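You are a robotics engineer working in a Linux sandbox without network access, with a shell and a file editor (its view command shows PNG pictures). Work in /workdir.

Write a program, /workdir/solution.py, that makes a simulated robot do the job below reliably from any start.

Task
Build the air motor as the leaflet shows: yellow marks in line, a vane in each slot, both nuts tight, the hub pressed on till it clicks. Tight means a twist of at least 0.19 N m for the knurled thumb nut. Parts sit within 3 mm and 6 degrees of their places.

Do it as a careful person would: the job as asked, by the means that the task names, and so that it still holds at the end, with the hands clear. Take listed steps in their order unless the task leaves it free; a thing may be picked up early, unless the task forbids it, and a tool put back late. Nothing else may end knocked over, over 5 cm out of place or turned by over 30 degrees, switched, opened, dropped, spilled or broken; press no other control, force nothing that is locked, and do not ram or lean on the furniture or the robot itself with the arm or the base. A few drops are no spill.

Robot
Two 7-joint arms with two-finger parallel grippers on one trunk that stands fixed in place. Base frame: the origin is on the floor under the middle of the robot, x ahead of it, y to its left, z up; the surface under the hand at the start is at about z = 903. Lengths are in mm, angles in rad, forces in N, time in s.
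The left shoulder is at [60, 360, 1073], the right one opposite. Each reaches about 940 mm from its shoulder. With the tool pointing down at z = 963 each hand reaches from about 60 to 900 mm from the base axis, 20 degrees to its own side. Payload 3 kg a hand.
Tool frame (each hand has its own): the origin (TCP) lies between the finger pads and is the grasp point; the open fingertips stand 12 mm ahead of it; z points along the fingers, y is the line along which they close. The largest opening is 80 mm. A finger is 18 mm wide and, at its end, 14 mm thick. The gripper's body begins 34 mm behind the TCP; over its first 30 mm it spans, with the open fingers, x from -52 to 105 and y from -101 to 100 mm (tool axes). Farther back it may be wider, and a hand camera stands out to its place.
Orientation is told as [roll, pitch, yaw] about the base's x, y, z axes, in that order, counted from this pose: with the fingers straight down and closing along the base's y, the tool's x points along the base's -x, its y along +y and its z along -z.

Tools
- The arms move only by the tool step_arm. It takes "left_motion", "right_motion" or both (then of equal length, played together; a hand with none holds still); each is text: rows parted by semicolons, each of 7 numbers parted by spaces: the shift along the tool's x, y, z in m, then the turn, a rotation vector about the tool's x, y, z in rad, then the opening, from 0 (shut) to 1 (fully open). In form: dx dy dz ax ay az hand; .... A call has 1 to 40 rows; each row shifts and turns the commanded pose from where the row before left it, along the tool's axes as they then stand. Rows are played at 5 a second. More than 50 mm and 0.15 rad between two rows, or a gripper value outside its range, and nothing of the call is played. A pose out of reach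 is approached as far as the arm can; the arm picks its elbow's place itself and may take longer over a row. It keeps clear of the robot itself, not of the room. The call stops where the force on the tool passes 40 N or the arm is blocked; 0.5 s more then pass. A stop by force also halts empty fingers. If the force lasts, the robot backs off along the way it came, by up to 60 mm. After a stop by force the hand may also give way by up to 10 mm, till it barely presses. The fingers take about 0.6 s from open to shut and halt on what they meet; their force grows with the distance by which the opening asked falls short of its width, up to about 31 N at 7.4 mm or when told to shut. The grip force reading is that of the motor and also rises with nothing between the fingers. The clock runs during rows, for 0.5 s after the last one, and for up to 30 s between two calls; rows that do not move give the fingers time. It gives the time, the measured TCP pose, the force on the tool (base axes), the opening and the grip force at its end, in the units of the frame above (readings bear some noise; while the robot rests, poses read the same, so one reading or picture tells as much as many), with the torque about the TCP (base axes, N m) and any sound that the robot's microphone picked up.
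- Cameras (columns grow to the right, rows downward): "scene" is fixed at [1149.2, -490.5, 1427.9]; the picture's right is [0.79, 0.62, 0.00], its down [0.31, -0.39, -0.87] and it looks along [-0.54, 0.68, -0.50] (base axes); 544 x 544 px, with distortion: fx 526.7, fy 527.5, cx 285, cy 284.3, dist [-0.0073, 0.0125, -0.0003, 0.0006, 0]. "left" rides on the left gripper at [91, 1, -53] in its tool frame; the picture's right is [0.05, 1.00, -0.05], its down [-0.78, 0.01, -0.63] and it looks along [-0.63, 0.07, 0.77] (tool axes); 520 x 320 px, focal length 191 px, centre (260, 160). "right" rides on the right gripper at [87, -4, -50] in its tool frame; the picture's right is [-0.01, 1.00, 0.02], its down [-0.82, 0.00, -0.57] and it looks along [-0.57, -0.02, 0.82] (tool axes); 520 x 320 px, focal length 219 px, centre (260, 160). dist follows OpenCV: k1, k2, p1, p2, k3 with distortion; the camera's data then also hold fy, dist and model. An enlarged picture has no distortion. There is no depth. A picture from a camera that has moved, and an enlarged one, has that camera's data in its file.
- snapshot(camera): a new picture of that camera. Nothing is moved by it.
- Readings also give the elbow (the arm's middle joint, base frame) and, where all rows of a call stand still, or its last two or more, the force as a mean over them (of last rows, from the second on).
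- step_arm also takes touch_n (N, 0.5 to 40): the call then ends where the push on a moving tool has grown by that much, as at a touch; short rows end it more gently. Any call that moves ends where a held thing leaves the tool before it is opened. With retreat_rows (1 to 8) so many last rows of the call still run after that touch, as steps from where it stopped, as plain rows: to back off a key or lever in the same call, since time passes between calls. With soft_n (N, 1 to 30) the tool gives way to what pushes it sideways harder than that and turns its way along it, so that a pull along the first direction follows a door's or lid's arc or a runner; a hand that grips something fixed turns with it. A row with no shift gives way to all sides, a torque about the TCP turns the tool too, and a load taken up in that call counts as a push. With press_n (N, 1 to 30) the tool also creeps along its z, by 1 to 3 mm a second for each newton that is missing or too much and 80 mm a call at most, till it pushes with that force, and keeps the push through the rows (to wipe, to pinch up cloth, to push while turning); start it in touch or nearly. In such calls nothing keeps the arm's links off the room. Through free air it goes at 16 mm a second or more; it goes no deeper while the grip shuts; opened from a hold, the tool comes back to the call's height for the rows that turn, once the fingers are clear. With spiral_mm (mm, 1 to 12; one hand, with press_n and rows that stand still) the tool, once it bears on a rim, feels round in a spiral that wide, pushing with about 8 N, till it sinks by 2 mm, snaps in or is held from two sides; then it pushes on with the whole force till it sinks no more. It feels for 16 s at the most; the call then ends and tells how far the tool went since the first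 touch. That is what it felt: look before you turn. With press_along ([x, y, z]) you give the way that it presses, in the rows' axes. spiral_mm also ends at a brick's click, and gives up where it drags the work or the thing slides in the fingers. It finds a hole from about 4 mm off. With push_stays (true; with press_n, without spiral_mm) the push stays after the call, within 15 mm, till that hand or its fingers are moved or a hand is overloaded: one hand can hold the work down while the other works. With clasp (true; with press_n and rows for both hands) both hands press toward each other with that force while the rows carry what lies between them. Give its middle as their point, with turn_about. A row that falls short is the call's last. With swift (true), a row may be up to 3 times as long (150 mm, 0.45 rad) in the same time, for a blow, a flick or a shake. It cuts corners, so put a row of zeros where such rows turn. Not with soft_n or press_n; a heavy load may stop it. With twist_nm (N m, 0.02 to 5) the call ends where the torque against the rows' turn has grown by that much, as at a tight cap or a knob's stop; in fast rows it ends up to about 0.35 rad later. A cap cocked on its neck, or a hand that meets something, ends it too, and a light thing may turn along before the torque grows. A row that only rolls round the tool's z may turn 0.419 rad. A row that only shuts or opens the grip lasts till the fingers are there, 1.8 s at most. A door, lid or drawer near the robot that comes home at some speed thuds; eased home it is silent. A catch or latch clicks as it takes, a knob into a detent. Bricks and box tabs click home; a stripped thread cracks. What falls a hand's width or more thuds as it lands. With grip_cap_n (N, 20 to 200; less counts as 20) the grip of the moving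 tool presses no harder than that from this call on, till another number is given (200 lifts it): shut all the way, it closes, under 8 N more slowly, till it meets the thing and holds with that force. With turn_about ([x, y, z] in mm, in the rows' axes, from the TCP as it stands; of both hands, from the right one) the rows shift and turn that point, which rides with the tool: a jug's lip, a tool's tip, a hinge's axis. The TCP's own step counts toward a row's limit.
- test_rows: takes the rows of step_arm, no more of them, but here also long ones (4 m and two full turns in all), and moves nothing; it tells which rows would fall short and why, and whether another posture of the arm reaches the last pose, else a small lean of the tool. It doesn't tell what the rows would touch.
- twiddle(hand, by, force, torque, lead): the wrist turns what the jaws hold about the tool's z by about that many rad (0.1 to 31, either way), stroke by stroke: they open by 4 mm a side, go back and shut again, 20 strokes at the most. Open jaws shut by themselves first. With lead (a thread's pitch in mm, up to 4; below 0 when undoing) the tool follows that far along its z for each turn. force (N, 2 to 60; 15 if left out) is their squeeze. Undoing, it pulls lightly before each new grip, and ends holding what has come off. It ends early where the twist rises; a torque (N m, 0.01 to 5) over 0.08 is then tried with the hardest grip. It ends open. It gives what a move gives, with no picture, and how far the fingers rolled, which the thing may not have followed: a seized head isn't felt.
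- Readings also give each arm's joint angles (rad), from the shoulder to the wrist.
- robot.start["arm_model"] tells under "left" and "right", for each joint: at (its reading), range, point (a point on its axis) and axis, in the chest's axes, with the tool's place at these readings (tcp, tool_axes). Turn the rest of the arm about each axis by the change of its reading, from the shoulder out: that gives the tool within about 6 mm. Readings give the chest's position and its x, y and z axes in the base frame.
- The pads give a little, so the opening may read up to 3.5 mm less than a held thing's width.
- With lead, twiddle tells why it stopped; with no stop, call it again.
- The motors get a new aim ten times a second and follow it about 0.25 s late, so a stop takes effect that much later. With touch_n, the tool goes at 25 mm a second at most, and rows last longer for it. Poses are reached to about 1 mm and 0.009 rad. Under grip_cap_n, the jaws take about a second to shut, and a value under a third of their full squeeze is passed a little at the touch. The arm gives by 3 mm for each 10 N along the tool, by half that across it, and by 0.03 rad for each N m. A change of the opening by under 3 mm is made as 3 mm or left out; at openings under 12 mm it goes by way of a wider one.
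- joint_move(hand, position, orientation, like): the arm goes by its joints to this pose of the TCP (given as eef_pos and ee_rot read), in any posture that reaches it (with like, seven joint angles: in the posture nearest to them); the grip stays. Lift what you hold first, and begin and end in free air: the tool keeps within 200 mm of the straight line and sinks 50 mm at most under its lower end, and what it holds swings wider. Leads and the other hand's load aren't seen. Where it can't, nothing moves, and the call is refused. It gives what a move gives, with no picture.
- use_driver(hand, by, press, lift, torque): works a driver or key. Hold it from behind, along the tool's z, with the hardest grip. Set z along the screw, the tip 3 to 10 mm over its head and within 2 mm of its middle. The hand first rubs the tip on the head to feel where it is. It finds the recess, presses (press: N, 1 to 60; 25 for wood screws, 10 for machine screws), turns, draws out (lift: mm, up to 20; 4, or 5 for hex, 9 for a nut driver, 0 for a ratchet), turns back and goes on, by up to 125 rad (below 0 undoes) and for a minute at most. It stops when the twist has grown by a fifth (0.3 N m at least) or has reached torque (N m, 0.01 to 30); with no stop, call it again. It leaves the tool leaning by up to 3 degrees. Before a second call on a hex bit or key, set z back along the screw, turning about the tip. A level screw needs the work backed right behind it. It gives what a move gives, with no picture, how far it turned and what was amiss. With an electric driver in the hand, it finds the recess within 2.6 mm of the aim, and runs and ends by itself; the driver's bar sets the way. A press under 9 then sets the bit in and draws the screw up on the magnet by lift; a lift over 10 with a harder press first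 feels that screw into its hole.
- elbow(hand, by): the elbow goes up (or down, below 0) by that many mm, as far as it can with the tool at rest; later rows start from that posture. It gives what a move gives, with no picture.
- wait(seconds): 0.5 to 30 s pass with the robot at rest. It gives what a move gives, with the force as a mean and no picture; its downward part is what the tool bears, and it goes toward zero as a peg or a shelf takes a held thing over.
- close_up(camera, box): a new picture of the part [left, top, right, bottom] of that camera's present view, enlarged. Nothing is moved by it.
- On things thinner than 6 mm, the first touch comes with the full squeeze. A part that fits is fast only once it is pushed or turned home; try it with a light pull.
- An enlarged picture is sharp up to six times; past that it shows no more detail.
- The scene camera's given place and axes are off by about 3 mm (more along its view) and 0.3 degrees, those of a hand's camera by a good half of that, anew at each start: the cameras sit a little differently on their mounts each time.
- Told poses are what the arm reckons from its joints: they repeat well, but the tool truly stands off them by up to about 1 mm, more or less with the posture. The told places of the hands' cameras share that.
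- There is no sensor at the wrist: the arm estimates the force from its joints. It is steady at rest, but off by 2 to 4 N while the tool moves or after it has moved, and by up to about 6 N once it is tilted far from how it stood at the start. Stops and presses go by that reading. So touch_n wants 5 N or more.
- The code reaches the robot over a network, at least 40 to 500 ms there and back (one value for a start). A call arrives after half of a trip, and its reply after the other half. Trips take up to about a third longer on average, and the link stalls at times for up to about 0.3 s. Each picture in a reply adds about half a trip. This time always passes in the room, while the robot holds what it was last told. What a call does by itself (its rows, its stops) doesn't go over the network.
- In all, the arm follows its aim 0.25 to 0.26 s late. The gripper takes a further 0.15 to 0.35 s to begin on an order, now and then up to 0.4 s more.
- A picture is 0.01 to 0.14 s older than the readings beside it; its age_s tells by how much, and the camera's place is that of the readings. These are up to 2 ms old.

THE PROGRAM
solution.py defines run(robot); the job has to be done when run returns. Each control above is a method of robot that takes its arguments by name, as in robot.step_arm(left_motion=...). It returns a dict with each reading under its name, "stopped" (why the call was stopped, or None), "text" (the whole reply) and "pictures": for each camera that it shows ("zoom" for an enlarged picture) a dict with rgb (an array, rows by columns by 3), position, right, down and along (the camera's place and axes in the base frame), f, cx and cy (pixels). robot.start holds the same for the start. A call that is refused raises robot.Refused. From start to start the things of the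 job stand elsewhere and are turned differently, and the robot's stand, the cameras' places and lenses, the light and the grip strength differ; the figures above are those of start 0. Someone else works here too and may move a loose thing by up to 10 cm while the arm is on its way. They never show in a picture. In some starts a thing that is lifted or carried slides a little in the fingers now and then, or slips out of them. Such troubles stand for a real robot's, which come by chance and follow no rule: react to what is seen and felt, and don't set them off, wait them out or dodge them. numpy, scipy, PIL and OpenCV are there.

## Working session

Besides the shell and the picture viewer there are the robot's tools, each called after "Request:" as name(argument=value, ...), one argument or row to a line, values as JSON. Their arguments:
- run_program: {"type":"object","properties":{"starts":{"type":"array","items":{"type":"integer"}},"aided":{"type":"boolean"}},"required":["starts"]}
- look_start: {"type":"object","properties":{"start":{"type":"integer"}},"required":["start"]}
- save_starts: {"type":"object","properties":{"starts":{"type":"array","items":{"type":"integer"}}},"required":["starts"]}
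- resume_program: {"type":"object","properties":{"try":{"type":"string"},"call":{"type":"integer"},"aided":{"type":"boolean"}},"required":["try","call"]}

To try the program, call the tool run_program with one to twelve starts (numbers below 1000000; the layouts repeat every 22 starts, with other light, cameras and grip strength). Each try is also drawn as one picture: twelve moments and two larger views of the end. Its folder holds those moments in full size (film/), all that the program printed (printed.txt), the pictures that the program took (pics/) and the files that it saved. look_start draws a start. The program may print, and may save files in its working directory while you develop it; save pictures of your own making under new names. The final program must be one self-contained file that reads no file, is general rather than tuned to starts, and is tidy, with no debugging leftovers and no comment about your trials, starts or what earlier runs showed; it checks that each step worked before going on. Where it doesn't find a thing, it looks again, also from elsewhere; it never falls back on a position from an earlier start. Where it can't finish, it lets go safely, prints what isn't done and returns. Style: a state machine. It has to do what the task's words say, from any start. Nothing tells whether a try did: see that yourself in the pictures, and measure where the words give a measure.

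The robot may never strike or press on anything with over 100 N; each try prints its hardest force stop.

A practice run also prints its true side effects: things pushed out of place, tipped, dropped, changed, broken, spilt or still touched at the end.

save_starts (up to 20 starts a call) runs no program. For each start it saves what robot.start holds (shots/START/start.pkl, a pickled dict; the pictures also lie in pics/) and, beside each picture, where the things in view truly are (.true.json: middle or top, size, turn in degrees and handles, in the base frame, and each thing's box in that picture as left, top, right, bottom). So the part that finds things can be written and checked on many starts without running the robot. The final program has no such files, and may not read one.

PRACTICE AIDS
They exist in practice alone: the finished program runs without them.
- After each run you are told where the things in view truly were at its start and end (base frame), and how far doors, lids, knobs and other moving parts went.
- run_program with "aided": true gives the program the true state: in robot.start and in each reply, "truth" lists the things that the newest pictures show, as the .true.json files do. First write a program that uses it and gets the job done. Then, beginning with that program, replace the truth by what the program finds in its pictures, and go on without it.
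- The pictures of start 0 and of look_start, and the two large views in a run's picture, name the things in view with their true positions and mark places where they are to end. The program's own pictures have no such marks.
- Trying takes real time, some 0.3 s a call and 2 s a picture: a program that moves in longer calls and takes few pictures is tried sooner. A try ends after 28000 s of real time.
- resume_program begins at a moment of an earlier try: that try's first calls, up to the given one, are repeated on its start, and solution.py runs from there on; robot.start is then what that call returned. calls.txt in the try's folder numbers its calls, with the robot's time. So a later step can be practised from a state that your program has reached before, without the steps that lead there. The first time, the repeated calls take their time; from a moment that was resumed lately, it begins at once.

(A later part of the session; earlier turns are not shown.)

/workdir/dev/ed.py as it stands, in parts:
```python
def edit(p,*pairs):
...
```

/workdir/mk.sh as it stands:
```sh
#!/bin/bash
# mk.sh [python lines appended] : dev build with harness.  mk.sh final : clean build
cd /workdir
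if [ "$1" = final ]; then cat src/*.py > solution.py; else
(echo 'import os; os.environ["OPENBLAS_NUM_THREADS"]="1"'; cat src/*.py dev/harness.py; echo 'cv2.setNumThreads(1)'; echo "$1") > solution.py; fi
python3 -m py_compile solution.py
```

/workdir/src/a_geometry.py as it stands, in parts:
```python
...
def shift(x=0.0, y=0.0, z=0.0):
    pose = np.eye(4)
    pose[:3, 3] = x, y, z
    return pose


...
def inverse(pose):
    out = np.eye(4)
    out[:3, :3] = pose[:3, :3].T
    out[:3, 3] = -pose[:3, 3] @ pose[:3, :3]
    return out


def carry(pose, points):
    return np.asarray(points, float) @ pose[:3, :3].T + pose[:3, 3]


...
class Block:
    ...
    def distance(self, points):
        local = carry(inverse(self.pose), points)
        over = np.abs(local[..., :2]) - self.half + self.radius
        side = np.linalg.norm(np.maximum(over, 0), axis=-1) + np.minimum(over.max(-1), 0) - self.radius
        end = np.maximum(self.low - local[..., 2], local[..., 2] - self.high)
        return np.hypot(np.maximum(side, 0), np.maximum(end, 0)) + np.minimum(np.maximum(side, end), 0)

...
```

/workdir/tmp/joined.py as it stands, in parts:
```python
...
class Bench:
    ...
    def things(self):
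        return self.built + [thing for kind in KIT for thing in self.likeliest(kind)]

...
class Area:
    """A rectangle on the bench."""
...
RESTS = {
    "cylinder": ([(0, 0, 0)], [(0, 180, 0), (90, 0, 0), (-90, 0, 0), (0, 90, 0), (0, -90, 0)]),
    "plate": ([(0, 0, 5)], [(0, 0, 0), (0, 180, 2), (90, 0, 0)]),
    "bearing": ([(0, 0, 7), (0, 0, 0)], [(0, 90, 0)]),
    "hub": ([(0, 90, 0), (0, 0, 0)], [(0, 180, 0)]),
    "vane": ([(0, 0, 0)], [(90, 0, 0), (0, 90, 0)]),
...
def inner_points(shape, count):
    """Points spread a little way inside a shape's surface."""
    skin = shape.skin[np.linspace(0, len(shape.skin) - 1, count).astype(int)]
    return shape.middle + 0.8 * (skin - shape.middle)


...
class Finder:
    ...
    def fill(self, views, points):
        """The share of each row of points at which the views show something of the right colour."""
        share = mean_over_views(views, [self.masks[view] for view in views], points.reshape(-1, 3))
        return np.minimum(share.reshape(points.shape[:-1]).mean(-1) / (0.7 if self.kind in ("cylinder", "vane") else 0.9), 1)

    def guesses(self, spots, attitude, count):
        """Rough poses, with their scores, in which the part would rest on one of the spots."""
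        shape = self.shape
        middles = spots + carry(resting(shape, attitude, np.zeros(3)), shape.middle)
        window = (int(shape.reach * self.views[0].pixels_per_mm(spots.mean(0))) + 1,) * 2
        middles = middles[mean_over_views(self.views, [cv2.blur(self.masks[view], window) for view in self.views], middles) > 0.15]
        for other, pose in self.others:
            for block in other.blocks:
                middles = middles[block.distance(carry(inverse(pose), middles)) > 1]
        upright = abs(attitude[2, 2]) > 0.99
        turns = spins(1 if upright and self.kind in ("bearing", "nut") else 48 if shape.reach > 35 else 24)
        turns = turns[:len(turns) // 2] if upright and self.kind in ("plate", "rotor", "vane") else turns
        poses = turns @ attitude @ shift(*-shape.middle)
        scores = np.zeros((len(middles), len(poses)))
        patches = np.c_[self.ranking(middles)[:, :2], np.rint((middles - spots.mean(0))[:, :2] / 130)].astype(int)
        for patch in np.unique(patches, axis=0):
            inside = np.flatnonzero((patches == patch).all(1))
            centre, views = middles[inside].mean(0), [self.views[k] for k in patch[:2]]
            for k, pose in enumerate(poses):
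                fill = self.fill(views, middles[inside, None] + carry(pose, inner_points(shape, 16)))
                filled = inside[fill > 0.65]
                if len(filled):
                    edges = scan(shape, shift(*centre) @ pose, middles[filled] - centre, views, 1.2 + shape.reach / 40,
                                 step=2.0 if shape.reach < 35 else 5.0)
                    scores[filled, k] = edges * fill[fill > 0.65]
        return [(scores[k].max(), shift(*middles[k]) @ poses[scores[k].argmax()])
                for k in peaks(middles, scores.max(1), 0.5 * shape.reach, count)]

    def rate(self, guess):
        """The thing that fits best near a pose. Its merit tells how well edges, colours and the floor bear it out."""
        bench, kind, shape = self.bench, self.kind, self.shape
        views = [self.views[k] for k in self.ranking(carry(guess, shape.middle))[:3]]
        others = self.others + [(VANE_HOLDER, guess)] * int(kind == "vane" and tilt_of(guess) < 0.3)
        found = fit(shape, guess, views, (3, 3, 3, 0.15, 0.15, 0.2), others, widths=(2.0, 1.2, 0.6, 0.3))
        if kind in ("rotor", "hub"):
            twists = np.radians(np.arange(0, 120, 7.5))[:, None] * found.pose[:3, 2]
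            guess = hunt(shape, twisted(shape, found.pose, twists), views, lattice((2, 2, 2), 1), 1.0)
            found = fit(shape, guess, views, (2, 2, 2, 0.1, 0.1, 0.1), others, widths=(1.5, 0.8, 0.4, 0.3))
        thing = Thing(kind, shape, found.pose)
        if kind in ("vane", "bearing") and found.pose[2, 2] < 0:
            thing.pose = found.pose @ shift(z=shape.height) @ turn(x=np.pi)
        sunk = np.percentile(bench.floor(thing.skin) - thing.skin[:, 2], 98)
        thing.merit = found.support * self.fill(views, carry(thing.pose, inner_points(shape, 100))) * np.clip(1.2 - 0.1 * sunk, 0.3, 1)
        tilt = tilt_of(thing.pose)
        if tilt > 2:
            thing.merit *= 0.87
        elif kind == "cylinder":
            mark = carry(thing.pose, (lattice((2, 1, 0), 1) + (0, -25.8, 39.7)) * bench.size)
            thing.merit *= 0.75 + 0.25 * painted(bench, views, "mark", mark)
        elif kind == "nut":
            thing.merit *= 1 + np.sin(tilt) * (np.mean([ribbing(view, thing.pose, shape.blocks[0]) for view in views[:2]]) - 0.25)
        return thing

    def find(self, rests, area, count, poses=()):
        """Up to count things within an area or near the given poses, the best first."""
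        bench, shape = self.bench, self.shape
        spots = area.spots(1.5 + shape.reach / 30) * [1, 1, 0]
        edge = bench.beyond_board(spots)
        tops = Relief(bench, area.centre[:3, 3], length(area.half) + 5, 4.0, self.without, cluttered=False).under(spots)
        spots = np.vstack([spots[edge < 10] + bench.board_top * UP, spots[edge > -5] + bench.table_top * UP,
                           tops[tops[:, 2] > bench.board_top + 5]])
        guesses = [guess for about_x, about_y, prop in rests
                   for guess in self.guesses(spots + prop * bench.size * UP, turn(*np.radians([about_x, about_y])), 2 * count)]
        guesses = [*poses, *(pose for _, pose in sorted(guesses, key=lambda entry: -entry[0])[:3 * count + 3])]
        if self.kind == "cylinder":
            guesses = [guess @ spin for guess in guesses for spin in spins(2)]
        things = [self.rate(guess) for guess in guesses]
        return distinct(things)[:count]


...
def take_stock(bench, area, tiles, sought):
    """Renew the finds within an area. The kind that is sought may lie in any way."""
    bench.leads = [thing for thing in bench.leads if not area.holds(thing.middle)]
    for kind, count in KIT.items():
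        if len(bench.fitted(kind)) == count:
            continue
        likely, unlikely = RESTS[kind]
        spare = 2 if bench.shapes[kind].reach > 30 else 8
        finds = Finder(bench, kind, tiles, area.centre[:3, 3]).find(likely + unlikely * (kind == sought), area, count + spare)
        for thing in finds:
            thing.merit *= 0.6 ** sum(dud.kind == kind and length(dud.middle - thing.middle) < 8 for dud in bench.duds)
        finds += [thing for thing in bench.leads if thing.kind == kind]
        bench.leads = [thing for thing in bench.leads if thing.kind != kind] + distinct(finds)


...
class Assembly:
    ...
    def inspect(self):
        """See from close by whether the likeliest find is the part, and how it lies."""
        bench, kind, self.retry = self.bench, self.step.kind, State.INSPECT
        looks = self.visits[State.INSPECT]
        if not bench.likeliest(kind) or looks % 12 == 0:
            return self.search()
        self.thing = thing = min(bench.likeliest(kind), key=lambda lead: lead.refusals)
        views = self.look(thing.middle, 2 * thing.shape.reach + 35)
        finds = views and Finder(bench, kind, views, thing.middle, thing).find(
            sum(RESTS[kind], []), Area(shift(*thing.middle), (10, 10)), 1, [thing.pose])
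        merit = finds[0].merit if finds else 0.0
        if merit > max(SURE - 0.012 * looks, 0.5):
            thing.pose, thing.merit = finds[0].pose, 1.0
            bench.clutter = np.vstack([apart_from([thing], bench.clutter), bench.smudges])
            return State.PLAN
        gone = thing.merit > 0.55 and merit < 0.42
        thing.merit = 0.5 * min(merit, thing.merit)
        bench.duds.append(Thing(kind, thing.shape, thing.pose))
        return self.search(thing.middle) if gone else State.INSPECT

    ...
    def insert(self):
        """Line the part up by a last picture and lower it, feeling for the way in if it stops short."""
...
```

```bash
cd /workdir && cat dev/harness.py dev/common.py dev/plantest.py dev/stock.py dev/ed.py dev/par.sh
```

```text
"""Dev only: logs calls and fits, saves overlays and checkpoints. exec'd after the joined source."""
import sys,os,pickle,time,re,traceback,glob
np.set_printoptions(precision=2,suppress=True,linewidth=220)
MAXCALLS=900; MAXWALL=7000; T0=time.time()
class Proxy:
    def __init__(s,r,n=0): s.r=r; s.start=r.start; s.Refused=r.Refused; s.n=n
    def __getattr__(s,name):
        def call(**k):
            s.n+=1
            if s.n>MAXCALLS or time.time()-T0>MAXWALL: raise RuntimeError('guard')
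            r=getattr(s.r,name)(**k)
            if name not in('snapshot','close_up'):
                h=k.get('hand') or ('left' if 'left_motion' in k else 'right')
                m=k.get(h+'_motion','')
                o={a:(np.round(b,2).tolist() if a!='hand' else b) for a,b in k.items() if 'motion' not in a}
                extra=[l for l in r['text'].splitlines() if not re.match(r'(left|right)[_ ](eef|ee_|cont|ft_|grip|joint|elbow|mean)|chest|time_s|stops so',l)]
                print(f"  #{s.n} {r['time_s']:.0f}s {name[:4]} {h[0]} {m.count(';')+1}r {o or ''} p{np.array(r[h+'_eef_pos'])} F{np.array(r[h+'_contact_force'])} T{np.array(r[h+'_ft_torque'])} w{r[h+'_gripper_width']} q{np.array(r[h+'_joint angles'])[[2,3,6]]}",re.sub(r'the force on the tool changed by as much.*?tool got','touch',' / '.join(extra))[:500])
            return r
        return call
_fit=fit; SHOW=[0]
def overlay(view,shape,pose,others,size=1.):
    im=np.ascontiguousarray(view.rgb[...,::-1].clip(0,255).astype('u1'))
    for q in view.project(view.outline(shape,pose,1.0 if shape.reach<45 else 2.0,others,size)[0]):
        if np.abs(q).max()<2000: cv2.circle(im,tuple(int(x) for x in np.round(q*16)),9,(0,255,0),-1,cv2.LINE_AA,4)
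    return im
def fit(shape,pose,views,spread,others=(),**k):
    f=_fit(shape,pose,views,spread,others,**k)
    who=sys._getframe(1).f_code.co_name
    if who not in QUIET and not (who=='find_base' and len(views)==2):
        A=k.get('axes',np.eye(4))[:3,:3]
        kind=[n for n,s in (JOB.bench.shapes.items() if JOB.bench else []) if s is shape]
        SHOW[0]+=1
        print(f"  fit{SHOW[0]:03d} {who} {kind} sup {f.support:.2f} d{(carry(f.pose,shape.middle)-carry(pose,shape.middle))@A} r{np.degrees(turn_between(pose,f.pose))@A} at{carry(f.pose,shape.middle)} tilt {np.degrees(tilt_of(f.pose)):.1f}"+(f" size {f.size:.4f}" if abs(f.size-1)>1e-4 else ''))
        cv2.imwrite(f'fits/{SHOW[0]:03d}.jpg',np.hstack([overlay(v,shape,f.pose,others,f.size) for v in views[:3]]))
    return f
QUIET={'rate','<listcomp>','<genexpr>'}
_find=Finder.find
def _find2(self,*a,**k):
    t=time.process_time(); r=_find(self,*a,**k)
    print('  found',self.kind,f'{time.process_time()-t:.0f}s',' | '.join(f'{t.merit:.2f} {t.middle.round()} t{np.degrees(tilt_of(t.pose)):.0f}' for t in r[:6]))
    if len(self.views)<3 and r:
        SHOW[0]+=1; cv2.imwrite(f'fits/{SHOW[0]:03d}.jpg',np.hstack([overlay(v,r[0].shape,r[0].pose,self.others) for v in self.views])); print(f'  fit{SHOW[0]:03d} INSPECT {self.kind} {r[0].merit:.2f}')
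    return r
Finder.find=_find2
_feel=Arm.feel_down
def _feel2(self,*a,**k):
    r=_feel(self,*a,**k); print(f'  left {sys._getframe(1).f_code.co_name} {r:.1f}'); return r
Arm.feel_down=_feel2
_painted=painted
def painted(*a):
    r=_painted(*a); L=sys._getframe(1).f_locals
    if 'seat' in L: print(f"CHECK {L['step'].name} sup {L['found'].support:.2f} paint {r:.2f}",carry(L['found'].pose,L['top'])-carry(L['seat'],L['top']),f"tilt {np.degrees(tilt_of(L['found'].pose)):.1f}")
    return r
_plan=plan_move
def plan_move(*a,**k):
    t=time.process_time(); p=_plan(*a,**k)
    print(f'  plan {time.process_time()-t:.1f}s',p and f'{p.arm.name} cost {p.cost:.2f} grip {p.grip.cost:.2f} at{p.grip.pose[:3,3]} z{p.grip.pose[:3,2]} pick {p.pick.cost:.2f} z{p.pick.pose[:3,2]} x{p.pick.pose[:3,0]}'); return p
class Saver(pickle.Pickler):
    def persistent_id(s,o):
        if isinstance(o,Proxy): return 'robot'
        if isinstance(o,View): return 'none'
        if isinstance(o,State): return 'state:'+o.name
        if isinstance(o,Step): return 'step:'+o.name
        if isinstance(o,type) and globals().get(o.__name__) is o and o.__module__==__name__: return 'class:'+o.__name__
class Loader(pickle.Unpickler):
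    def persistent_load(s,p):
        k,_,n=p.partition(':')
        return {'robot':lambda:ROBOT,'none':lambda:None,'state':lambda:State[n],'class':lambda:globals()[n],'step':lambda:[x for x in STEPS if x.name==n][0]}[k]()
_view_of=Arm.view_of
def view_of(self,picture):
    v=_view_of(self,picture)
    with open('views.pkl','ab') as f: pickle.dump(dict(n=ROBOT.n,state=JOB.state.name,step=JOB.todo[0].name if JOB.todo else '',hand=self.name,tool=self.pose,width=self.width,pose=v.pose,f=picture['f'],cx=picture['cx'],cy=picture['cy'],png=cv2.imencode('.png',np.ascontiguousarray(picture['rgb']))[1]),f)
    return v
Arm.view_of=view_of
def run(robot):
    global JOB,ROBOT
    out=sys.stdout; sys.stdout=open('log.txt','w',buffering=1)
    os.makedirs('fits',exist_ok=True); os.makedirs('ck',exist_ok=True)
    ROBOT=Proxy(robot)
    if robot.start['time_s']>1:
        JOB=Loader(open(f'/workdir/runs/{RESUME[0]}/ck/{RESUME[1]}.pkl','rb')).load(); ROBOT.n=int(RESUME[1].split('_')[0])
    else: JOB=Assembly(ROBOT)
    def wrap(name):
        f=getattr(Assembly,name)
        def g(self):
            step=self.todo[0].name if self.todo else 'done'
            print(f'== {name} ({step}) call {ROBOT.n} cpu {time.process_time():.0f}')
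            Saver(open(f'ck/{ROBOT.n}_{name}.pkl','wb')).dump(self)
            if (name,step)==STOP or name==STOP: return State.END
            return f(self)
        setattr(Assembly,name,g)
    for st in State:
        if hasattr(Assembly,st.name.lower()): wrap(st.name.lower())
    try:
        if 'experiment' in globals(): experiment(JOB)
        else: JOB.run()
    except Exception: traceback.print_exc(file=sys.stdout); print(traceback.format_exc()[-300:],file=out)
    import resource
    print('todo',len(JOB.todo),'calls',ROBOT.n,f'cpu {time.process_time():.0f}','MB',resource.getrusage(0).ru_maxrss//1024,file=out); sys.stdout=out
RESUME=STOP=None
START=int(re.search(r'start(\d+)',os.getcwd()+'start0').group(1))
import os,sys,pickle,glob,json,re,time
os.environ['OPENBLAS_NUM_THREADS']='1'
sys.path.insert(0,'/workdir/tmp')
from mont import mont
import types
def load(pat='*'):
    src=''.join(open(f).read() for f in sorted(glob.glob(f'/workdir/src/{pat}.py')))
    open('/workdir/tmp/joined.py','w').write(src)
    m=types.ModuleType('joined'); sys.modules['joined']=m
    exec(compile(src,'/workdir/tmp/joined.py','exec'),m.__dict__)
    return {k:v for k,v in m.__dict__.items() if not k.startswith('__')}
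import numpy as np,cv2
np.set_printoptions(precision=2,suppress=True,linewidth=200)
def draw(view,items,im=None,others=(),step=1.0,size=1.0):
    im=np.ascontiguousarray(view.rgb[...,::-1].clip(0,255).astype('u1')) if im is None else im
    for k,(shape,pose) in enumerate(items):
        for q in view.project(view.outline(shape,pose,step,others,size)[0]):
            if np.abs(q).max()<2000: cv2.circle(im,tuple(int(x) for x in np.round(q*16)),9,(0,255,0),-1,cv2.LINE_AA,4)
    return im
NAMES={'ball bearing':'bearing','slotted rotor':'rotor','red motor cylinder':'cylinder','rotor vane':'vane','motor end plate':'plate','knurled thumb nut':'nut','orange drive hub':'hub','air motor base':'base'}
def truth_of(n):
    n%=22
    th={(t['name'],tuple(t['centre'])):t for c in ['scene','right','left'] for t in json.load(open(f'/workdir/shots/{n}/pics/000_{c}.true.json'))['things']}
    b=sorted([np.array(k[1]) for k in th if 'bearing' in k[0]],key=lambda p:p[1])
    cy=[t for t in th.values() if 'cylinder' in t['name']][0]
    u=(b[1]-b[0])/np.linalg.norm(b[1]-b[0]); s=cy['size'][0]/104; v=np.array([u[1],-u[0],0])
    base=b[0]+s*(-129.5*u+110*v-np.array([0,0,11]))
    return dict(base=base,yaw=np.arctan2(-u[1],-u[0]),s=s,things=[dict(t,kind=NAMES[t['name']]) for t in th.values() if t['name'] in NAMES and t['name']!='air motor base'])
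def dev():
    """joined source + checkpoint loader + view loader"""
    G=load('*')
    class L(pickle.Unpickler):
        def persistent_load(s,p):
            k,_,n=p.partition(':')
            return {'robot':lambda:None,'none':lambda:None,'state':lambda:G['State'].__members__.get(n),'class':lambda:G[n],'step':lambda:[x for x in G['STEPS'] if x.name==n][0]}[k]()
    def ck(run,name): return L(open(glob.glob(f'/workdir/runs/{run}/ck/{name}*.pkl')[0],'rb')).load()
    def entries(run):
        out=[]
        with open(glob.glob(f'/workdir/runs/{run}/views.pkl')[0],'rb') as f:
            while True:
                try: out.append(pickle.load(f))
                except EOFError: return out
    def view(e):
        return G['View'](dict(e,rgb=cv2.imdecode(e['png'],1)),e['pose'],[(G['fingers'](round(e['width'])),e['tool'])])
    G.update(ck=ck,entries=entries,mkview=view); return G
from common import *
G=load('*'); globals().update(G)
rng=np.random.default_rng(int(os.environ.get('SEED',0)))
class R: pass
for n in (map(int,sys.argv[1:]) if sys.argv[1:] else range(22)):
    T=truth_of(n); r=R(); r.start=pickle.load(open(f'/workdir/shots/{n}/start.pkl','rb'))
    job=Assembly(r); b=job.bench=Bench(shift(*T['base'])@turn(z=T['yaw']),T['s'])
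    b.clutter=carry(b.at(-55,-105,3),lattice((155,10,0),4))
    for t in T['things']:
        S=b.shapes[t['kind']]; yaw=np.radians(t['yaw']) if t['tilt']<20 else rng.uniform(0,6.28)
        A=turn(z=yaw)@turn(y=np.radians(t['tilt']))
        b.loose.append(Thing(t['kind'],S,placed(A,np.array(t['centre'])-A[:3,:3]@S.middle)))
    out=[];t0=time.time()
    while job.todo:
        st=job.step; th=next(t for t in b.loose if t.kind==st.kind); job.thing=th; o=[]
        for k in range(4):
            try:
                if job.plan() is State.TURN_ROTOR:
                    e=sorted(job.seats(),key=lambda e:e[1])[:1]
                    job.spin_rotor(wrapped(yaw_of(b.base.pose[:3,1])-yaw_of(1.1*e[0][0][:3,0]+e[-1][0][:3,0]))); o.append('T'); continue
            except Setback: o.append('NONE'); break
            p=job.way; o.append(f"{p.arm.name[0]}{p.cost:.1f}/{180-np.degrees(tilt_of(p.pick.pose)):.0f}")
            if not job.relay: break
            site=Site(b,p.goals.poses[0,:3,3],th); tools=p.goals.poses@inverse(p.held)
            re=site.best_reach(p.arm,tools,site.crowding(raised(tools,1),p.grip.release)+p.goals.costs,20)
            if re.pose is None: o.append('BAD'); break
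            th.pose=p.goals.poses[re.index]; th.pose=settled(b,th)
        out.append(st.kind[:3]+':'+'>'.join(o))
        th.pose=min(job.seats(),key=lambda s:s[1])[0]; b.loose.remove(th)
        if st.kind=='rotor': th.pose=th.pose@turn(z=.1)
        b.built.append(th)
        job.todo.pop(0)
    print(n,' '.join(out),f'{time.time()-t0:.0f}s',flush=True)
from common import *
globals().update(dev()); cv2.setNumThreads(1)
for n in sys.argv[1:]:
    run=glob.glob(f'/workdir/runs/019_start{n}')+glob.glob(f'/workdir/runs/016_start{n}'); run=run[0].split('/')[-1]
    old=ck(run,'*_survey').bench; b=Bench(old.base.pose,old.size); T=truth_of(int(n))
    es=[e for e in entries(run) if e['state']=='SURVEY'][:30]
    tiles=[mkview(e) for e in es if e['f']>300]; wides=[mkview(e) for e in es if e['f']<=300]
    b.grey=board_colour(b,tiles); area=Area(b.at(0,-5),(340,205)); t=time.time()
    take_stock(b,area,tiles,None); t1=time.time()
    cloud=np.vstack([stereo(*p) for p in zip(wides[::2],wides[1::2])]); map_clutter(b,area,tiles,cloud); out=[]
    for kind in KIT:
        tr=[x for x in T['things'] if x['kind']==kind]; F=[x for x in b.leads if x.kind==kind]
        d=[min(length(th.middle-x['centre']) for x in tr) for th in F]
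        true=[(i,th) for i,th in enumerate(F) if d[i]<9]; false=[th.merit for i,th in enumerate(F) if d[i]>=9]
        out.append(f"{kind[:3]} "+' '.join(f"{th.merit*100:.0f}"+(f"#{i+1}" if i>=len(tr) else '') for i,th in true)+' MISS'*(len(tr)-len(true))+f"/{max(false+[0])*100:.0f}")
    print(n,f'{t1-t:.0f}s {time.time()-t1:.0f}s',len(b.clutter),' | '.join(out),flush=True)
    pickle.dump(dict(pose=b.base.pose,size=b.size,clutter=b.clutter,cloud=cloud,leads=[(t.kind,t.pose,t.merit) for t in b.leads]),open(f'/workdir/tmp/stock{int(n)%22}.pkl','wb'))
def edit(p,*pairs):
    import glob
    p=glob.glob('/workdir/src/'+p+'*')[0] if '/' not in p else p
    s=open(p).read()
    for a,b in pairs:
        if isinstance(a,tuple):
            assert s.count(a[0])==1,(p,a[0],s.count(a[0]))
            i=s.index(a[0]); j=s.index(a[1],i+1) if a[1] else len(s); s=s[:i]+b+s[j:]
        else:
            assert s.count(a)==1,(p,a,s.count(a)); s=s.replace(a,b)
    open(p,'w').write(s)
#!/bin/bash
# par.sh script args... : split args over 2 cores
s=$1; shift; a=(); b=(); i=0; for x in "$@"; do if ((i%2)); then b+=($x); else a+=($x); fi; ((i++)); done
cd /workdir; python3 $s "${a[@]}" > tmp/f1.txt 2>&1 & python3 $s "${b[@]}" > tmp/f2.txt 2>&1; wait; cat tmp/f1.txt tmp/f2.txt
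```

```bash
cd /workdir && cat > tmp/e.py <<'EOF'
import sys; sys.path.insert(0,'dev')
from ed import edit
edit('g_',
('''        for other, pose in self.others:
            for block in other.blocks:
                middles = middles[block.distance(carry(inverse(pose), middles)) > 1]
''','''        middles = middles[self.room(middles) > 1]
'''),
('''    def guesses(self, spots''','''    def room(self, points):
        """How far each point lies outside the things that are known."""
        return np.min([block.distance(carry(inverse(pose), points)) for shape, pose in self.others for block in shape.blocks], axis=0)

    def guesses(self, spots'''),
('''        thing.merit = found.support * self.fill(views, carry(thing.pose, inner_points(shape, 100))) * np.clip(1.2 - 0.1 * sunk, 0.3, 1)
''','''        inner = carry(thing.pose, inner_points(shape, 100))
        thing.merit = found.support * self.fill(views, inner) * np.clip(1.2 - 0.1 * sunk, 0.3, 1) * np.mean(self.room(inner) > -1)
'''),
('''    def find(self, rests, area, count, poses=()):
        """Up to count things within an area or near the given poses, the best first."""
        bench, shape = self.bench, self.shape
''','''    def find(self, area, count, anyhow, poses=()):
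        """Up to count things within an area or near the given poses, the best first.

        With anyhow, they may also lie in unlikely ways and on top of other things.
        """
        bench, shape, (likely, unlikely) = self.bench, self.shape, RESTS[self.kind]
'''),
('''tops[tops[:, 2] > bench.board_top + 5]])''','''tops[(tops[:, 2] > bench.board_top + 5) & anyhow]])'''),
('''prop in rests
''','''prop in likely + unlikely * anyhow
'''),
('''        likely, unlikely = RESTS[kind]
        spare''','''        spare'''),
('''.find(likely + unlikely * (kind == sought), area, count + spare)''','''.find(area, count + spare, kind == sought)'''),
)
edit('h_',('''sum(RESTS[kind], []), Area(shift(*thing.middle), (10, 10)), 1, [thing.pose])''','''Area(shift(*thing.middle), (10, 10)), 1, True, [thing.pose])'''))
EOF
python3 tmp/e.py && ./mk.sh && timeout 500 dev/par.sh dev/stock.py 1121 1107 1108 1100
```

```text
1121 54s 2s 37203 cyl 91/16 | pla 78/32 | bea 86 81/41 | hub 67/56 | van 77 77 72 69/44 | rot 67/41 | nut 60 48/47
1108 40s 2s 34654 cyl 78/12 | pla 91/38 | bea 75 69/40 | hub 68/25 | van 79 73 64 49/28 | rot 65/48 | nut 50 43#3 24#10/64
1107 46s 2s 29626 cyl 87/12 | pla 87/47 | bea 82 80/37 | hub 64/10 | van 65 65 61 59/42 | rot 69/42 | nut 48 22#8/57
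1100 48s 2s 25399 cyl 90/13 | pla 84/33 | bea 85 82/49 | hub 65/11 | van 72 66 61 61/40 | rot 56/47 | nut 61 55/45
```

Request:
run_program(
  starts=[2201,2206,2209,2210],
  aided=true,
)

```text
start 2201: the program ran to its end; ended at 790 s after 328 calls; force stops 0; side effects: none; picture: runs/020_start2201/film.png
truly, at the start (base frame, mm): ball bearing middle [630.0, -93.0, 915.0], turned -101.0 degrees; ball bearing middle [643.0, -28.0, 915.0], turned -101.0 degrees; slotted rotor middle [804.0, -77.0, 942.0], turned 20.0 degrees; red motor cylinder middle [793.0, -8.0, 924.0], turned 24.0 degrees; rotor vane middle [594.0, -153.0, 923.0], turned 79.0 degrees; rotor vane middle [595.0, -181.0, 923.0], turned 72.0 degrees; rotor vane middle [602.0, -236.0, 923.0], turned 79.0 degrees; rotor vane middle [571.0, -293.0, 923.0], turned 92.0 degrees; motor end plate middle [697.0, -422.0, 918.0], turned -101.0 degrees; knurled thumb nut middle [588.0, -444.0, 912.0], turned -173.0 degrees; knurled thumb nut middle [544.0, -408.0, 912.0], turned -28.0 degrees; orange drive hub middle [743.0, -119.0, 915.0], turned -143.0 degrees; vice screw bar middle [391.0, -621.0, 939.0], turned to 0.0 degrees (shut 0.0, open 200.0); vice jaw middle [465.0, -635.0, 962.0], slid to 0.0 (shut 0.0, open 80.0); motor leaflet middle [777.0, 297.0, 1026.0], turned -101.0 degrees; motor kit board middle [681.0, -229.0, 904.0], turned -101.0 degrees
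truly, at the end (base frame, mm): ball bearing middle [710.0, -235.0, 931.0], turned -52.0 degrees; ball bearing middle [643.0, -28.0, 915.0], turned -101.0 degrees; slotted rotor middle [710.0, -235.0, 966.0], turned -4.0 degrees; red motor cylinder middle [709.0, -235.0, 954.0], turned -101.0 degrees; rotor vane middle [594.0, -153.0, 923.0], turned 79.0 degrees; rotor vane middle [725.0, -236.0, 954.0], turned -4.0 degrees; rotor vane middle [602.0, -236.0, 923.0], turned 79.0 degrees; rotor vane middle [574.0, -294.0, 923.0], turned 91.0 degrees; motor end plate middle [697.0, -422.0, 918.0], turned -101.0 degrees; knurled thumb nut middle [588.0, -444.0, 912.0], turned -173.0 degrees; knurled thumb nut middle [544.0, -408.0, 912.0], turned -28.0 degrees; orange drive hub middle [745.0, -121.0, 915.0], turned -55.0 degrees; vice jaw middle [465.0, -635.0, 962.0], slid to 0.0 (shut 0.0, open 80.0); vice screw bar middle [391.0, -621.0, 939.0], turned to 0.0 degrees (shut 0.0, open 200.0)
truly, parts that move: vice screw bar turns from 0 (shut) to 200 (open) degrees: 0 at the start, 0 to 0 on the way, 0 at the end; vice jaw slides from 0 (shut) to 80 (open) mm: 0 at the start, 0 to 0 on the way, 0 at the end
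todo 9 calls 328 cpu 132 MB 261

start 2206: the program did not end by itself; ended at 1996 s after 432 calls; force stops 0; side effects: none; picture: runs/020_start2206/film.png
truly, at the start (base frame, mm): ball bearing middle [652.0, -82.0, 916.0], turned -101.0 degrees; ball bearing middle [665.0, -16.0, 916.0], turned -101.0 degrees; slotted rotor middle [787.0, -75.0, 944.0], turned 147.0 degrees; red motor cylinder middle [744.0, 10.0, 925.0], turned 155.0 degrees; rotor vane middle [628.0, -124.0, 924.0], turned 94.0 degrees; rotor vane middle [615.0, -182.0, 924.0], turned 66.0 degrees; rotor vane middle [627.0, -249.0, 924.0], turned 77.0 degrees; rotor vane middle [601.0, -275.0, 924.0], turned 86.0 degrees; motor end plate middle [720.0, -414.0, 919.0], turned -101.0 degrees; knurled thumb nut middle [800.0, -442.0, 905.0], turned 71.0 degrees; knurled thumb nut middle [819.0, -174.0, 913.0], turned 99.0 degrees; orange drive hub middle [618.0, -307.0, 916.0], turned 0.0 degrees; motor leaflet middle [786.0, 303.0, 1027.0], turned -106.0 degrees; vice jaw middle [488.0, -626.0, 963.0], slid to 0.0 (shut 0.0, open 80.0); vice screw bar middle [414.0, -612.0, 940.0], turned to 0.0 degrees (shut 0.0, open 200.0); motor kit board middle [704.0, -220.0, 905.0], turned -101.0 degrees
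truly, at the end (base frame, mm): ball bearing middle [733.0, -225.0, 932.0], turned -102.0 degrees; ball bearing middle [733.0, -225.0, 983.0], turned -156.0 degrees; slotted rotor middle [733.0, -226.0, 967.0], turned -105.0 degrees; red motor cylinder middle [733.0, -225.0, 956.0], turned -101.0 degrees; rotor vane middle [729.0, -240.0, 955.0], turned -103.0 degrees; rotor vane middle [748.0, -230.0, 955.0], turned -14.0 degrees; rotor vane middle [720.0, -222.0, 955.0], turned 168.0 degrees; rotor vane middle [737.0, -212.0, 955.0], turned 78.0 degrees; motor end plate middle [733.0, -226.0, 981.0], turned -101.0 degrees; knurled thumb nut middle [725.0, -263.0, 995.0], turned 90.0 degrees; knurled thumb nut middle [740.0, -188.0, 995.0], turned 15.0 degrees; orange drive hub middle [584.0, -429.0, 920.0], turned 105.0 degrees; vice jaw middle [488.0, -626.0, 963.0], slid to 0.0 (shut 0.0, open 80.0); motor kit board middle [704.0, -220.0, 905.0], turned -101.0 degrees; air motor base middle [733.0, -225.0, 953.0], turned -101.0 degrees; marker pen middle [913.0, -454.0, 902.0], turned 24.0 degrees
truly, parts that move: vice jaw slides from 0 (shut) to 80 (open) mm: 0 at the start, 0 to 0 on the way, 0 at the end; vice screw bar turns from 0 (shut) to 200 (open) degrees: 0 at the start, 0 to 0 on the way, 0 at the end

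start 2209: the program ran to its end; ended at 1226 s after 541 calls; force stops 2, the hardest at 45 N; side effects: none; picture: runs/020_start2209/film.png
truly, at the start (base frame, mm): ball bearing middle [592.0, 258.0, 918.0], turned -75.0 degrees; ball bearing middle [575.0, 325.0, 918.0], turned -75.0 degrees; slotted rotor middle [563.0, 372.0, 946.0], turned 171.0 degrees; red motor cylinder middle [664.0, 392.0, 927.0], turned -126.0 degrees; rotor vane middle [592.0, 190.0, 926.0], turned 88.0 degrees; rotor vane middle [629.0, 164.0, 926.0], turned 115.0 degrees; rotor vane middle [640.0, 122.0, 926.0], turned 122.0 degrees; rotor vane middle [628.0, 84.0, 926.0], turned 104.0 degrees; motor end plate middle [792.0, 1.0, 920.0], turned 68.0 degrees; knurled thumb nut middle [843.0, 58.0, 915.0], turned 14.0 degrees; knurled thumb nut middle [652.0, -121.0, 915.0], turned -74.0 degrees; orange drive hub middle [772.0, 287.0, 918.0], turned -37.0 degrees; motor leaflet middle [561.0, 658.0, 1028.0], turned -78.0 degrees; vice screw bar middle [610.0, -326.0, 941.0], turned to 0.0 degrees (shut 0.0, open 200.0); vice jaw middle [682.0, -308.0, 964.0], slid to 0.0 (shut 0.0, open 80.0); motor kit board middle [702.0, 152.0, 906.0], turned -75.0 degrees
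truly, at the end (base frame, mm): ball bearing middle [575.0, 325.0, 918.0], turned -75.0 degrees; slotted rotor middle [732.0, 160.0, 971.0], turned 15.0 degrees; red motor cylinder middle [732.0, 159.0, 959.0], turned 104.0 degrees; rotor vane middle [630.0, 163.0, 917.0], turned 105.0 degrees; motor end plate middle [792.0, 1.0, 920.0], turned 68.0 degrees; knurled thumb nut middle [843.0, 58.0, 915.0], turned 14.0 degrees; knurled thumb nut middle [652.0, -122.0, 915.0], turned -74.0 degrees; orange drive hub middle [775.0, 288.0, 918.0], turned 20.0 degrees; motor leaflet middle [530.0, 660.0, 1028.0], turned -95.0 degrees; vice screw bar middle [610.0, -326.0, 941.0], turned to 0.0 degrees (shut 0.0, open 200.0)
truly, parts that move: vice screw bar turns from 0 (shut) to 200 (open) degrees: 0 at the start, 0 to 0 on the way, 0 at the end; vice jaw slides from 0 (shut) to 80 (open) mm: 0 at the start, 0 to 0 on the way, 0 at the end
todo 7 calls 541 cpu 321 MB 302

start 2210: the program ran to its end; ended at 207 s after 112 calls; force stops 0; side effects: none; picture: runs/020_start2210/film.png
truly, at the start (base frame, mm): ball bearing middle [608.0, 8.0, 914.0], turned -89.0 degrees; ball bearing middle [606.0, 75.0, 914.0], turned -168.0 degrees; slotted rotor middle [611.0, 143.0, 941.0], turned 73.0 degrees; red motor cylinder middle [733.0, 109.0, 922.0], turned -86.0 degrees; rotor vane middle [585.0, -55.0, 922.0], turned 83.0 degrees; rotor vane middle [600.0, -76.0, 922.0], turned -92.0 degrees; rotor vane middle [585.0, -146.0, 922.0], turned 81.0 degrees; rotor vane middle [599.0, -195.0, 922.0], turned 88.0 degrees; motor end plate middle [745.0, -301.0, 917.0], turned -62.0 degrees; knurled thumb nut middle [651.0, -258.0, 911.0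], turned -156.0 degrees; knurled thumb nut middle [719.0, -364.0, 911.0], turned -13.0 degrees; orange drive hub middle [843.0, -265.0, 902.0], turned -118.0 degrees; motor leaflet middle [643.0, 421.0, 1024.0], turned -90.0 degrees; air motor base middle [717.0, -114.0, 951.0], turned -89.0 degrees; motor kit board middle [688.0, -115.0, 903.0], turned -89.0 degrees; vice jaw middle [563.0, -558.0, 960.0], slid to 0.0 (shut 0.0, open 80.0)
truly, at the end (base frame, mm): ball bearing middle [608.0, 8.0, 914.0], turned -89.0 degrees; ball bearing middle [717.0, -114.0, 933.0], turned -155.0 degrees; slotted rotor middle [611.0, 143.0, 941.0], turned 73.0 degrees; red motor cylinder middle [733.0, 109.0, 922.0], turned -86.0 degrees; rotor vane middle [585.0, -55.0, 922.0], turned 83.0 degrees; rotor vane middle [600.0, -76.0, 922.0], turned -92.0 degrees; rotor vane middle [585.0, -146.0, 922.0], turned 81.0 degrees; rotor vane middle [600.0, -195.0, 922.0], turned 88.0 degrees; motor end plate middle [745.0, -301.0, 917.0], turned -62.0 degrees; knurled thumb nut middle [652.0, -258.0, 911.0], turned -156.0 degrees; knurled thumb nut middle [719.0, -364.0, 911.0], turned -13.0 degrees; orange drive hub middle [843.0, -265.0, 902.0], turned -118.0 degrees; vice screw bar middle [488.0, -560.0, 938.0], turned to 0.0 degrees (shut 0.0, open 200.0); vice jaw middle [563.0, -558.0, 960.0], slid to 0.0 (shut 0.0, open 80.0); motor leaflet middle [643.0, 421.0, 1024.0], turned -90.0 degrees
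truly, parts that move: vice jaw slides from 0 (shut) to 80 (open) mm: 0 at the start, 0 to 0 on the way, 0 at the end; vice screw bar turns from 0 (shut) to 200 (open) degrees: 0 at the start, 0 to 0 on the way, 0 at the end
todo 12 calls 112 cpu 89 MB 267
```

```bash
cd /workdir; for n in 2201 2206 2209 2210; do echo "#### $n"; grep -E "Setback|CHECK|Not done|Trace|Error" runs/020_start$n/log.txt | cut -c1-170; done; cat runs/020_start2206/printed.txt | tail; tail -5 runs/020_start2206/log.txt | cut -c1-300
```

```text
#### 2201
CHECK lower bearing sup 0.87 paint 1.00 [ 0.27 -0.08 -0.16] tilt 0.6
CHECK rotor sup 0.71 paint 1.00 [0.28 0.67 0.53] tilt 0.4
CHECK cylinder sup 0.89 paint 0.60 [ 0.1  -0.03 -0.37] tilt 0.1
Setback in CHECK: the part is not in its place
Setback in INSERT: the part did not go in
Setback in INSERT: the part did not go in
Setback in INSERT: the part did not go in
Setback in INSERT: the part did not go in
Setback in INSERT: the part did not go in
Setback in INSERT: the part did not go in
Setback in INSERT: the part did not go in
Not done: vane 1, vane 2, vane 3, vane 4, end plate, upper bearing, nut 1, nut 2, hub
#### 2206
CHECK lower bearing sup 0.83 paint 1.00 [ 0.38 -0.06 -0.21] tilt 0.6
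CHECK rotor sup 0.76 paint 1.00 [-0.13 -0.17  0.37] tilt 0.4
CHECK cylinder sup 0.91 paint 0.58 [ 0.17  0.26 -0.17] tilt 0.0
CHECK vane 1 sup 0.55 paint 0.88 [ 1.17  0.19 -0.31] tilt 0.2
CHECK vane 2 sup 0.57 paint 0.82 [ 1.09  0.44 -0.75] tilt 0.3
CHECK vane 3 sup 0.57 paint 0.86 [ 0.54  0.49 -0.68] tilt 0.5
CHECK vane 4 sup 0.57 paint 0.88 [ 1.47  0.13 -0.89] tilt 0.3
CHECK end plate sup 0.95 paint 0.99 [0.3  0.14 0.22] tilt 0.2
CHECK upper bearing sup 0.88 paint 1.00 [ 0.21  0.01 -0.3 ] tilt 0.4
CHECK nut 1 sup 0.61 paint 0.96 [-0.55  0.2   0.07] tilt 0.8
CHECK nut 2 sup 0.46 paint 0.97 [-0.21  0.17 -0.67] tilt 0.6
CHECK nut 2 sup 0.55 paint 0.97 [-0.19  0.11 -0.69] tilt 0.6
Setback in CARRY: as the part is held, it cannot be brought to its place
Setback in CARRY: as the part is held, it cannot be brought to its place
#### 2209
CHECK lower bearing sup 0.86 paint 1.00 [ 0.24 -0.01 -0.3 ] tilt 0.9
CHECK rotor sup 0.75 paint 1.00 [0.12 0.06 0.17] tilt 0.2
Setback in CARRY: as the part is held, it cannot be brought to its place
Setback in CARRY: as the part is held, it cannot be brought to its place
Setback in CARRY: as the part is held, it cannot be brought to its place
Setback in CARRY: as the part is held, it cannot be brought to its place
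Setback in RECOVER: the left arm was stopped in row 7 (left hand): the held thing left the tool; the commanded pose is now the measured one
CHECK cylinder sup 0.81 paint 0.58 [ 0.47 -0.18  0.4 ] tilt 0.2
CHECK vane 1 sup 0.62 paint 0.83 [-1.18 -0.81 -0.34] tilt 0.3
CHECK vane 2 sup 0.57 paint 0.55 [-0.01  0.15 -0.28] tilt 0.4
Setback in CHECK: the part is not in its place
Setback in INSERT: the part did not go in
Setback in GRASP: the fingers met something on their way down
Setback in INSPECT: the left arm was stopped in row 3 (left hand): the force on the tool passed its limit at 45 N (the readings are from after the stop); the commanded po
Setback in INSPECT: the left arm was stopped in row 35 (left hand): the force on the tool passed its limit at 41 N (the readings are from after the stop); the commanded p
Setback in PLAN: no hand can take the part
Setback in GRASP: the fingers met something on their way down
Not done: vane 3, vane 4, end plate, upper bearing, nut 1, nut 2, hub
#### 2210
CHECK lower bearing sup 0.47 paint 1.00 [-0.23  0.45  3.78] tilt 3.0
CHECK lower bearing sup 0.51 paint 1.00 [-0.16  0.21  3.66] tilt 2.7
CHECK lower bearing sup 0.52 paint 1.00 [-0.2   0.34  3.52] tilt 2.7
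CHECK lower bearing sup 0.50 paint 1.00 [-0.26  0.42  3.47] tilt 2.5
Not done: lower bearing, rotor, cylinder, vane 1, vane 2, vane 3, vane 4, end plate, upper bearing, nut 1, nut 2, hub
== inspect (hub) call 428 cpu 1288
  #429 1963s step r 20r  p[ 661.2 -429.2 1010.9] F[ 0.5 -0.9  0. ] T[0.14 0.04 0.12] w79.8 q[ 0.07  1.93 -0.89] 
  #431 1996s step r 8r  p[ 546.5 -403.  1010.1] F[0.5 1.  1.3] T[-0.08  0.07 -0.02] w79.8 q[ 0.07  2.35 -0.88] 
  found hub 4s 0.86 [ 584. -428.  920.] t0
  fit153 INSPECT hub 0.86
```

```bash
cd /workdir && ls -la --time-style=full-iso runs/020_start2206/ | cut -c24-; ls -lt --time-style=full-iso runs/020_start2206/ck | head -32 | cut -c24-; tail -3 runs/020_start2206/calls.txt | cut -c1-200; grep -nE "^==|plan" runs/020_start2206/log.txt | tail -60 | cut -c1-190; ps aux | grep python | head
```

```text
nt     4096 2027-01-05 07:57:55.778572043 +0000 .
nt     4096 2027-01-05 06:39:34.162783187 +0000 ..
nt     8988 1970-01-01 00:00:00.000000000 +0000 calls.txt
nt     4096 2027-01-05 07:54:31.546581214 +0000 ck
nt     4096 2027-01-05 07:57:55.734572045 +0000 film
nt  1247161 1970-01-01 00:00:00.000000000 +0000 film.png
nt     4096 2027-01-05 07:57:00.458574527 +0000 fits
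nt    58337 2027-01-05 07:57:00.464556206 +0000 log.txt
nt    12288 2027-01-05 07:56:56.130801492 +0000 pics
nt        0 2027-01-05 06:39:34.070783191 +0000 printed.txt
nt    96264 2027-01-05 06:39:33.814985119 +0000 solution.py
nt 32082913 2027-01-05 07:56:56.158574720 +0000 views.pkl

t 1004261897 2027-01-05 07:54:33.694581118 +0000 428_inspect.pkl
t 1004262063 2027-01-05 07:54:18.734581790 +0000 425_set_down.pkl
t 1004261923 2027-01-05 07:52:43.290586076 +0000 423_carry.pkl
t 1004261783 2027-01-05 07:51:57.790588119 +0000 417_grasp.pkl
t 1004261782 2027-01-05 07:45:03.494606725 +0000 417_plan.pkl
t  514314629 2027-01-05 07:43:16.762611518 +0000 413_inspect.pkl
t  514314790 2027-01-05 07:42:13.834614344 +0000 408_recover.pkl
t  514314788 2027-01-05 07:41:48.746615471 +0000 408_carry.pkl
t  514314789 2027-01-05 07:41:21.730616684 +0000 407_recover.pkl
t  514314768 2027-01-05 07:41:01.122617610 +0000 407_carry.pkl
t  514314594 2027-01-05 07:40:18.554619521 +0000 401_grasp.pkl
t  514303169 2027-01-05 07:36:38.458629406 +0000 401_plan.pkl
t  266527940 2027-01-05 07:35:47.470631695 +0000 397_inspect.pkl
t  266528073 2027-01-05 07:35:00.718633795 +0000 393_check.pkl
t  266528078 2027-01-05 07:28:54.926650222 +0000 388_tighten.pkl
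t  266528078 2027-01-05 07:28:02.402652581 +0000 384_check.pkl
t  266528728 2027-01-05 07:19:08.234676570 +0000 380_tighten.pkl
t  266528196 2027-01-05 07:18:40.606677811 +0000 375_insert.pkl
t  266528284 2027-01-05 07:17:59.306679665 +0000 373_carry.pkl
t  266528133 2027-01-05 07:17:15.874681616 +0000 367_grasp.pkl
t  266539539 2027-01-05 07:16:49.322682808 +0000 367_plan.pkl
t  133902862 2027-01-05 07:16:17.646684231 +0000 363_inspect.pkl
t  133903023 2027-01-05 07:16:07.934684667 +0000 360_set_down.pkl
t  133902891 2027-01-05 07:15:40.874685882 +0000 358_carry.pkl
t  133902890 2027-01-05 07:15:07.934687362 +0000 352_grasp.pkl
t  133896361 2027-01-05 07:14:14.586689757 +0000 352_plan.pkl
t   67580877 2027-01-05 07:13:56.214690582 +0000 348_inspect.pkl
t   67580810 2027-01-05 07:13:38.254691389 +0000 344_inspect.pkl
t   67580742 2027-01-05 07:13:21.090692160 +0000 340_inspect.pkl
t   67580497 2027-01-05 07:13:04.354692911 +0000 336_inspect.pkl
t   67580602 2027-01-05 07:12:45.226693770 +0000 332_inspect.pkl
430 1963.1 s close_up
431 1995.5 s step_arm
432 1995.7 s close_up
384:== grasp (upper bearing) call 272 cpu 135
394:== carry (upper bearing) call 278 cpu 135
398:== insert (upper bearing) call 280 cpu 137
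406:== press (upper bearing) call 286 cpu 137
413:== check (upper bearing) call 291 cpu 139
419:== inspect (nut 1) call 295 cpu 144
424:== plan (nut 1) call 299 cpu 148
425:  plan 6.1s right cost 0.61 grip 0.00 at[-0.    0.   14.12] z[ 0.  0. -1.] pick 0.58 z[-0.01  0.01 -1.  ] x[-0.93  0.36  0.01]
426:== grasp (nut 1) call 299 cpu 154
436:== carry (nut 1) call 305 cpu 155
440:== insert (nut 1) call 307 cpu 161
446:== tighten (nut 1) call 311 cpu 161
452:== check (nut 1) call 316 cpu 161
458:== inspect (nut 2) call 320 cpu 171
463:== inspect (nut 2) call 324 cpu 180
468:== inspect (nut 2) call 328 cpu 186
473:== inspect (nut 2) call 332 cpu 193
478:== inspect (nut 2) call 336 cpu 202
483:== inspect (nut 2) call 340 cpu 208
488:== inspect (nut 2) call 344 cpu 214
493:== inspect (nut 2) call 348 cpu 221
498:== plan (nut 2) call 352 cpu 230
499:  plan 11.5s None
500:  plan 12.0s None
501:  plan 14.1s right cost 5.27 grip 0.40 at[ 8.21  0.   12.32] z[-0.97  0.   -0.26] pick 0.70 z[-0.19  0.24 -0.95] x[ 0.93 -0.27 -0.25]
502:  plan 12.3s None
503:== grasp (nut 2) call 352 cpu 283
513:== carry (nut 2) call 358 cpu 285
517:== set_down (nut 2) call 360 cpu 292
522:== inspect (nut 2) call 363 cpu 293
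527:== plan (nut 2) call 367 cpu 311
528:  plan 26.3s right cost 1.59 grip 0.00 at[-1.04  0.   13.98] z[ 0.26  0.   -0.97] pick 1.28 z[-0.52  0.24 -0.82] x[-0.75  0.34  0.57]
529:== grasp (nut 2) call 367 cpu 337
539:== carry (nut 2) call 373 cpu 341
543:== insert (nut 2) call 375 cpu 356
550:== tighten (nut 2) call 380 cpu 357
555:== check (nut 2) call 384 cpu 358
561:== tighten (nut 2) call 388 cpu 388
568:== check (nut 2) call 393 cpu 403
574:== inspect (hub) call 397 cpu 432
579:== plan (hub) call 401 cpu 466
580:  plan 55.3s None
581:  plan 51.5s right cost 5.35 grip 0.40 at[ 8.21  0.   16.66] z[-0.97  0.   -0.26] pick 1.37 z[-0.25  0.1  -0.96] x[ 0.97  0.05 -0.25]
582:  plan 46.8s right cost 5.88 grip 0.40 at[ 8.21  0.   16.66] z[-0.97  0.   -0.26] pick 1.37 z[-0.25  0.1  -0.96] x[ 0.97  0.05 -0.25]
583:  plan 50.3s right cost 5.05 grip 0.40 at[ 8.21  0.   16.66] z[-0.97  0.   -0.26] pick 1.37 z[-0.25  0.1  -0.96] x[ 0.97  0.05 -0.25]
584:== grasp (hub) call 401 cpu 686
594:== carry (hub) call 407 cpu 690
596:== recover (hub) call 407 cpu 711
598:== carry (hub) call 408 cpu 712
600:== recover (hub) call 408 cpu 737
607:== inspect (hub) call 413 cpu 742
612:== plan (hub) call 417 cpu 811
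613:  plan 97.4s None
614:  plan 98.8s right cost 5.11 grip 0.40 at[ 8.21  0.   16.66] z[-0.97  0.   -0.26] pick 1.09 z[-0.26  0.16 -0.95] x[ 0.96  0.07 -0.26]
615:  plan 89.8s right cost 5.63 grip 0.40 at[ 8.21  0.   16.66] z[-0.97  0.   -0.26] pick 1.09 z[-0.26  0.16 -0.95] x[ 0.96  0.07 -0.26]
616:  plan 91.9s right cost 4.80 grip 0.40 at[ 8.21  0.   16.66] z[-0.97  0.   -0.26] pick 1.09 z[-0.26  0.16 -0.95] x[ 0.96  0.07 -0.26]
617:== grasp (hub) call 417 cpu 1225
627:== carry (hub) call 423 cpu 1233
631:== set_down (hub) call 425 cpu 1286
636:== inspect (hub) call 428 cpu 1288
agent     5457  0.0  0.0   4320  2664 ?        S    07:58   0:00 grep python
```

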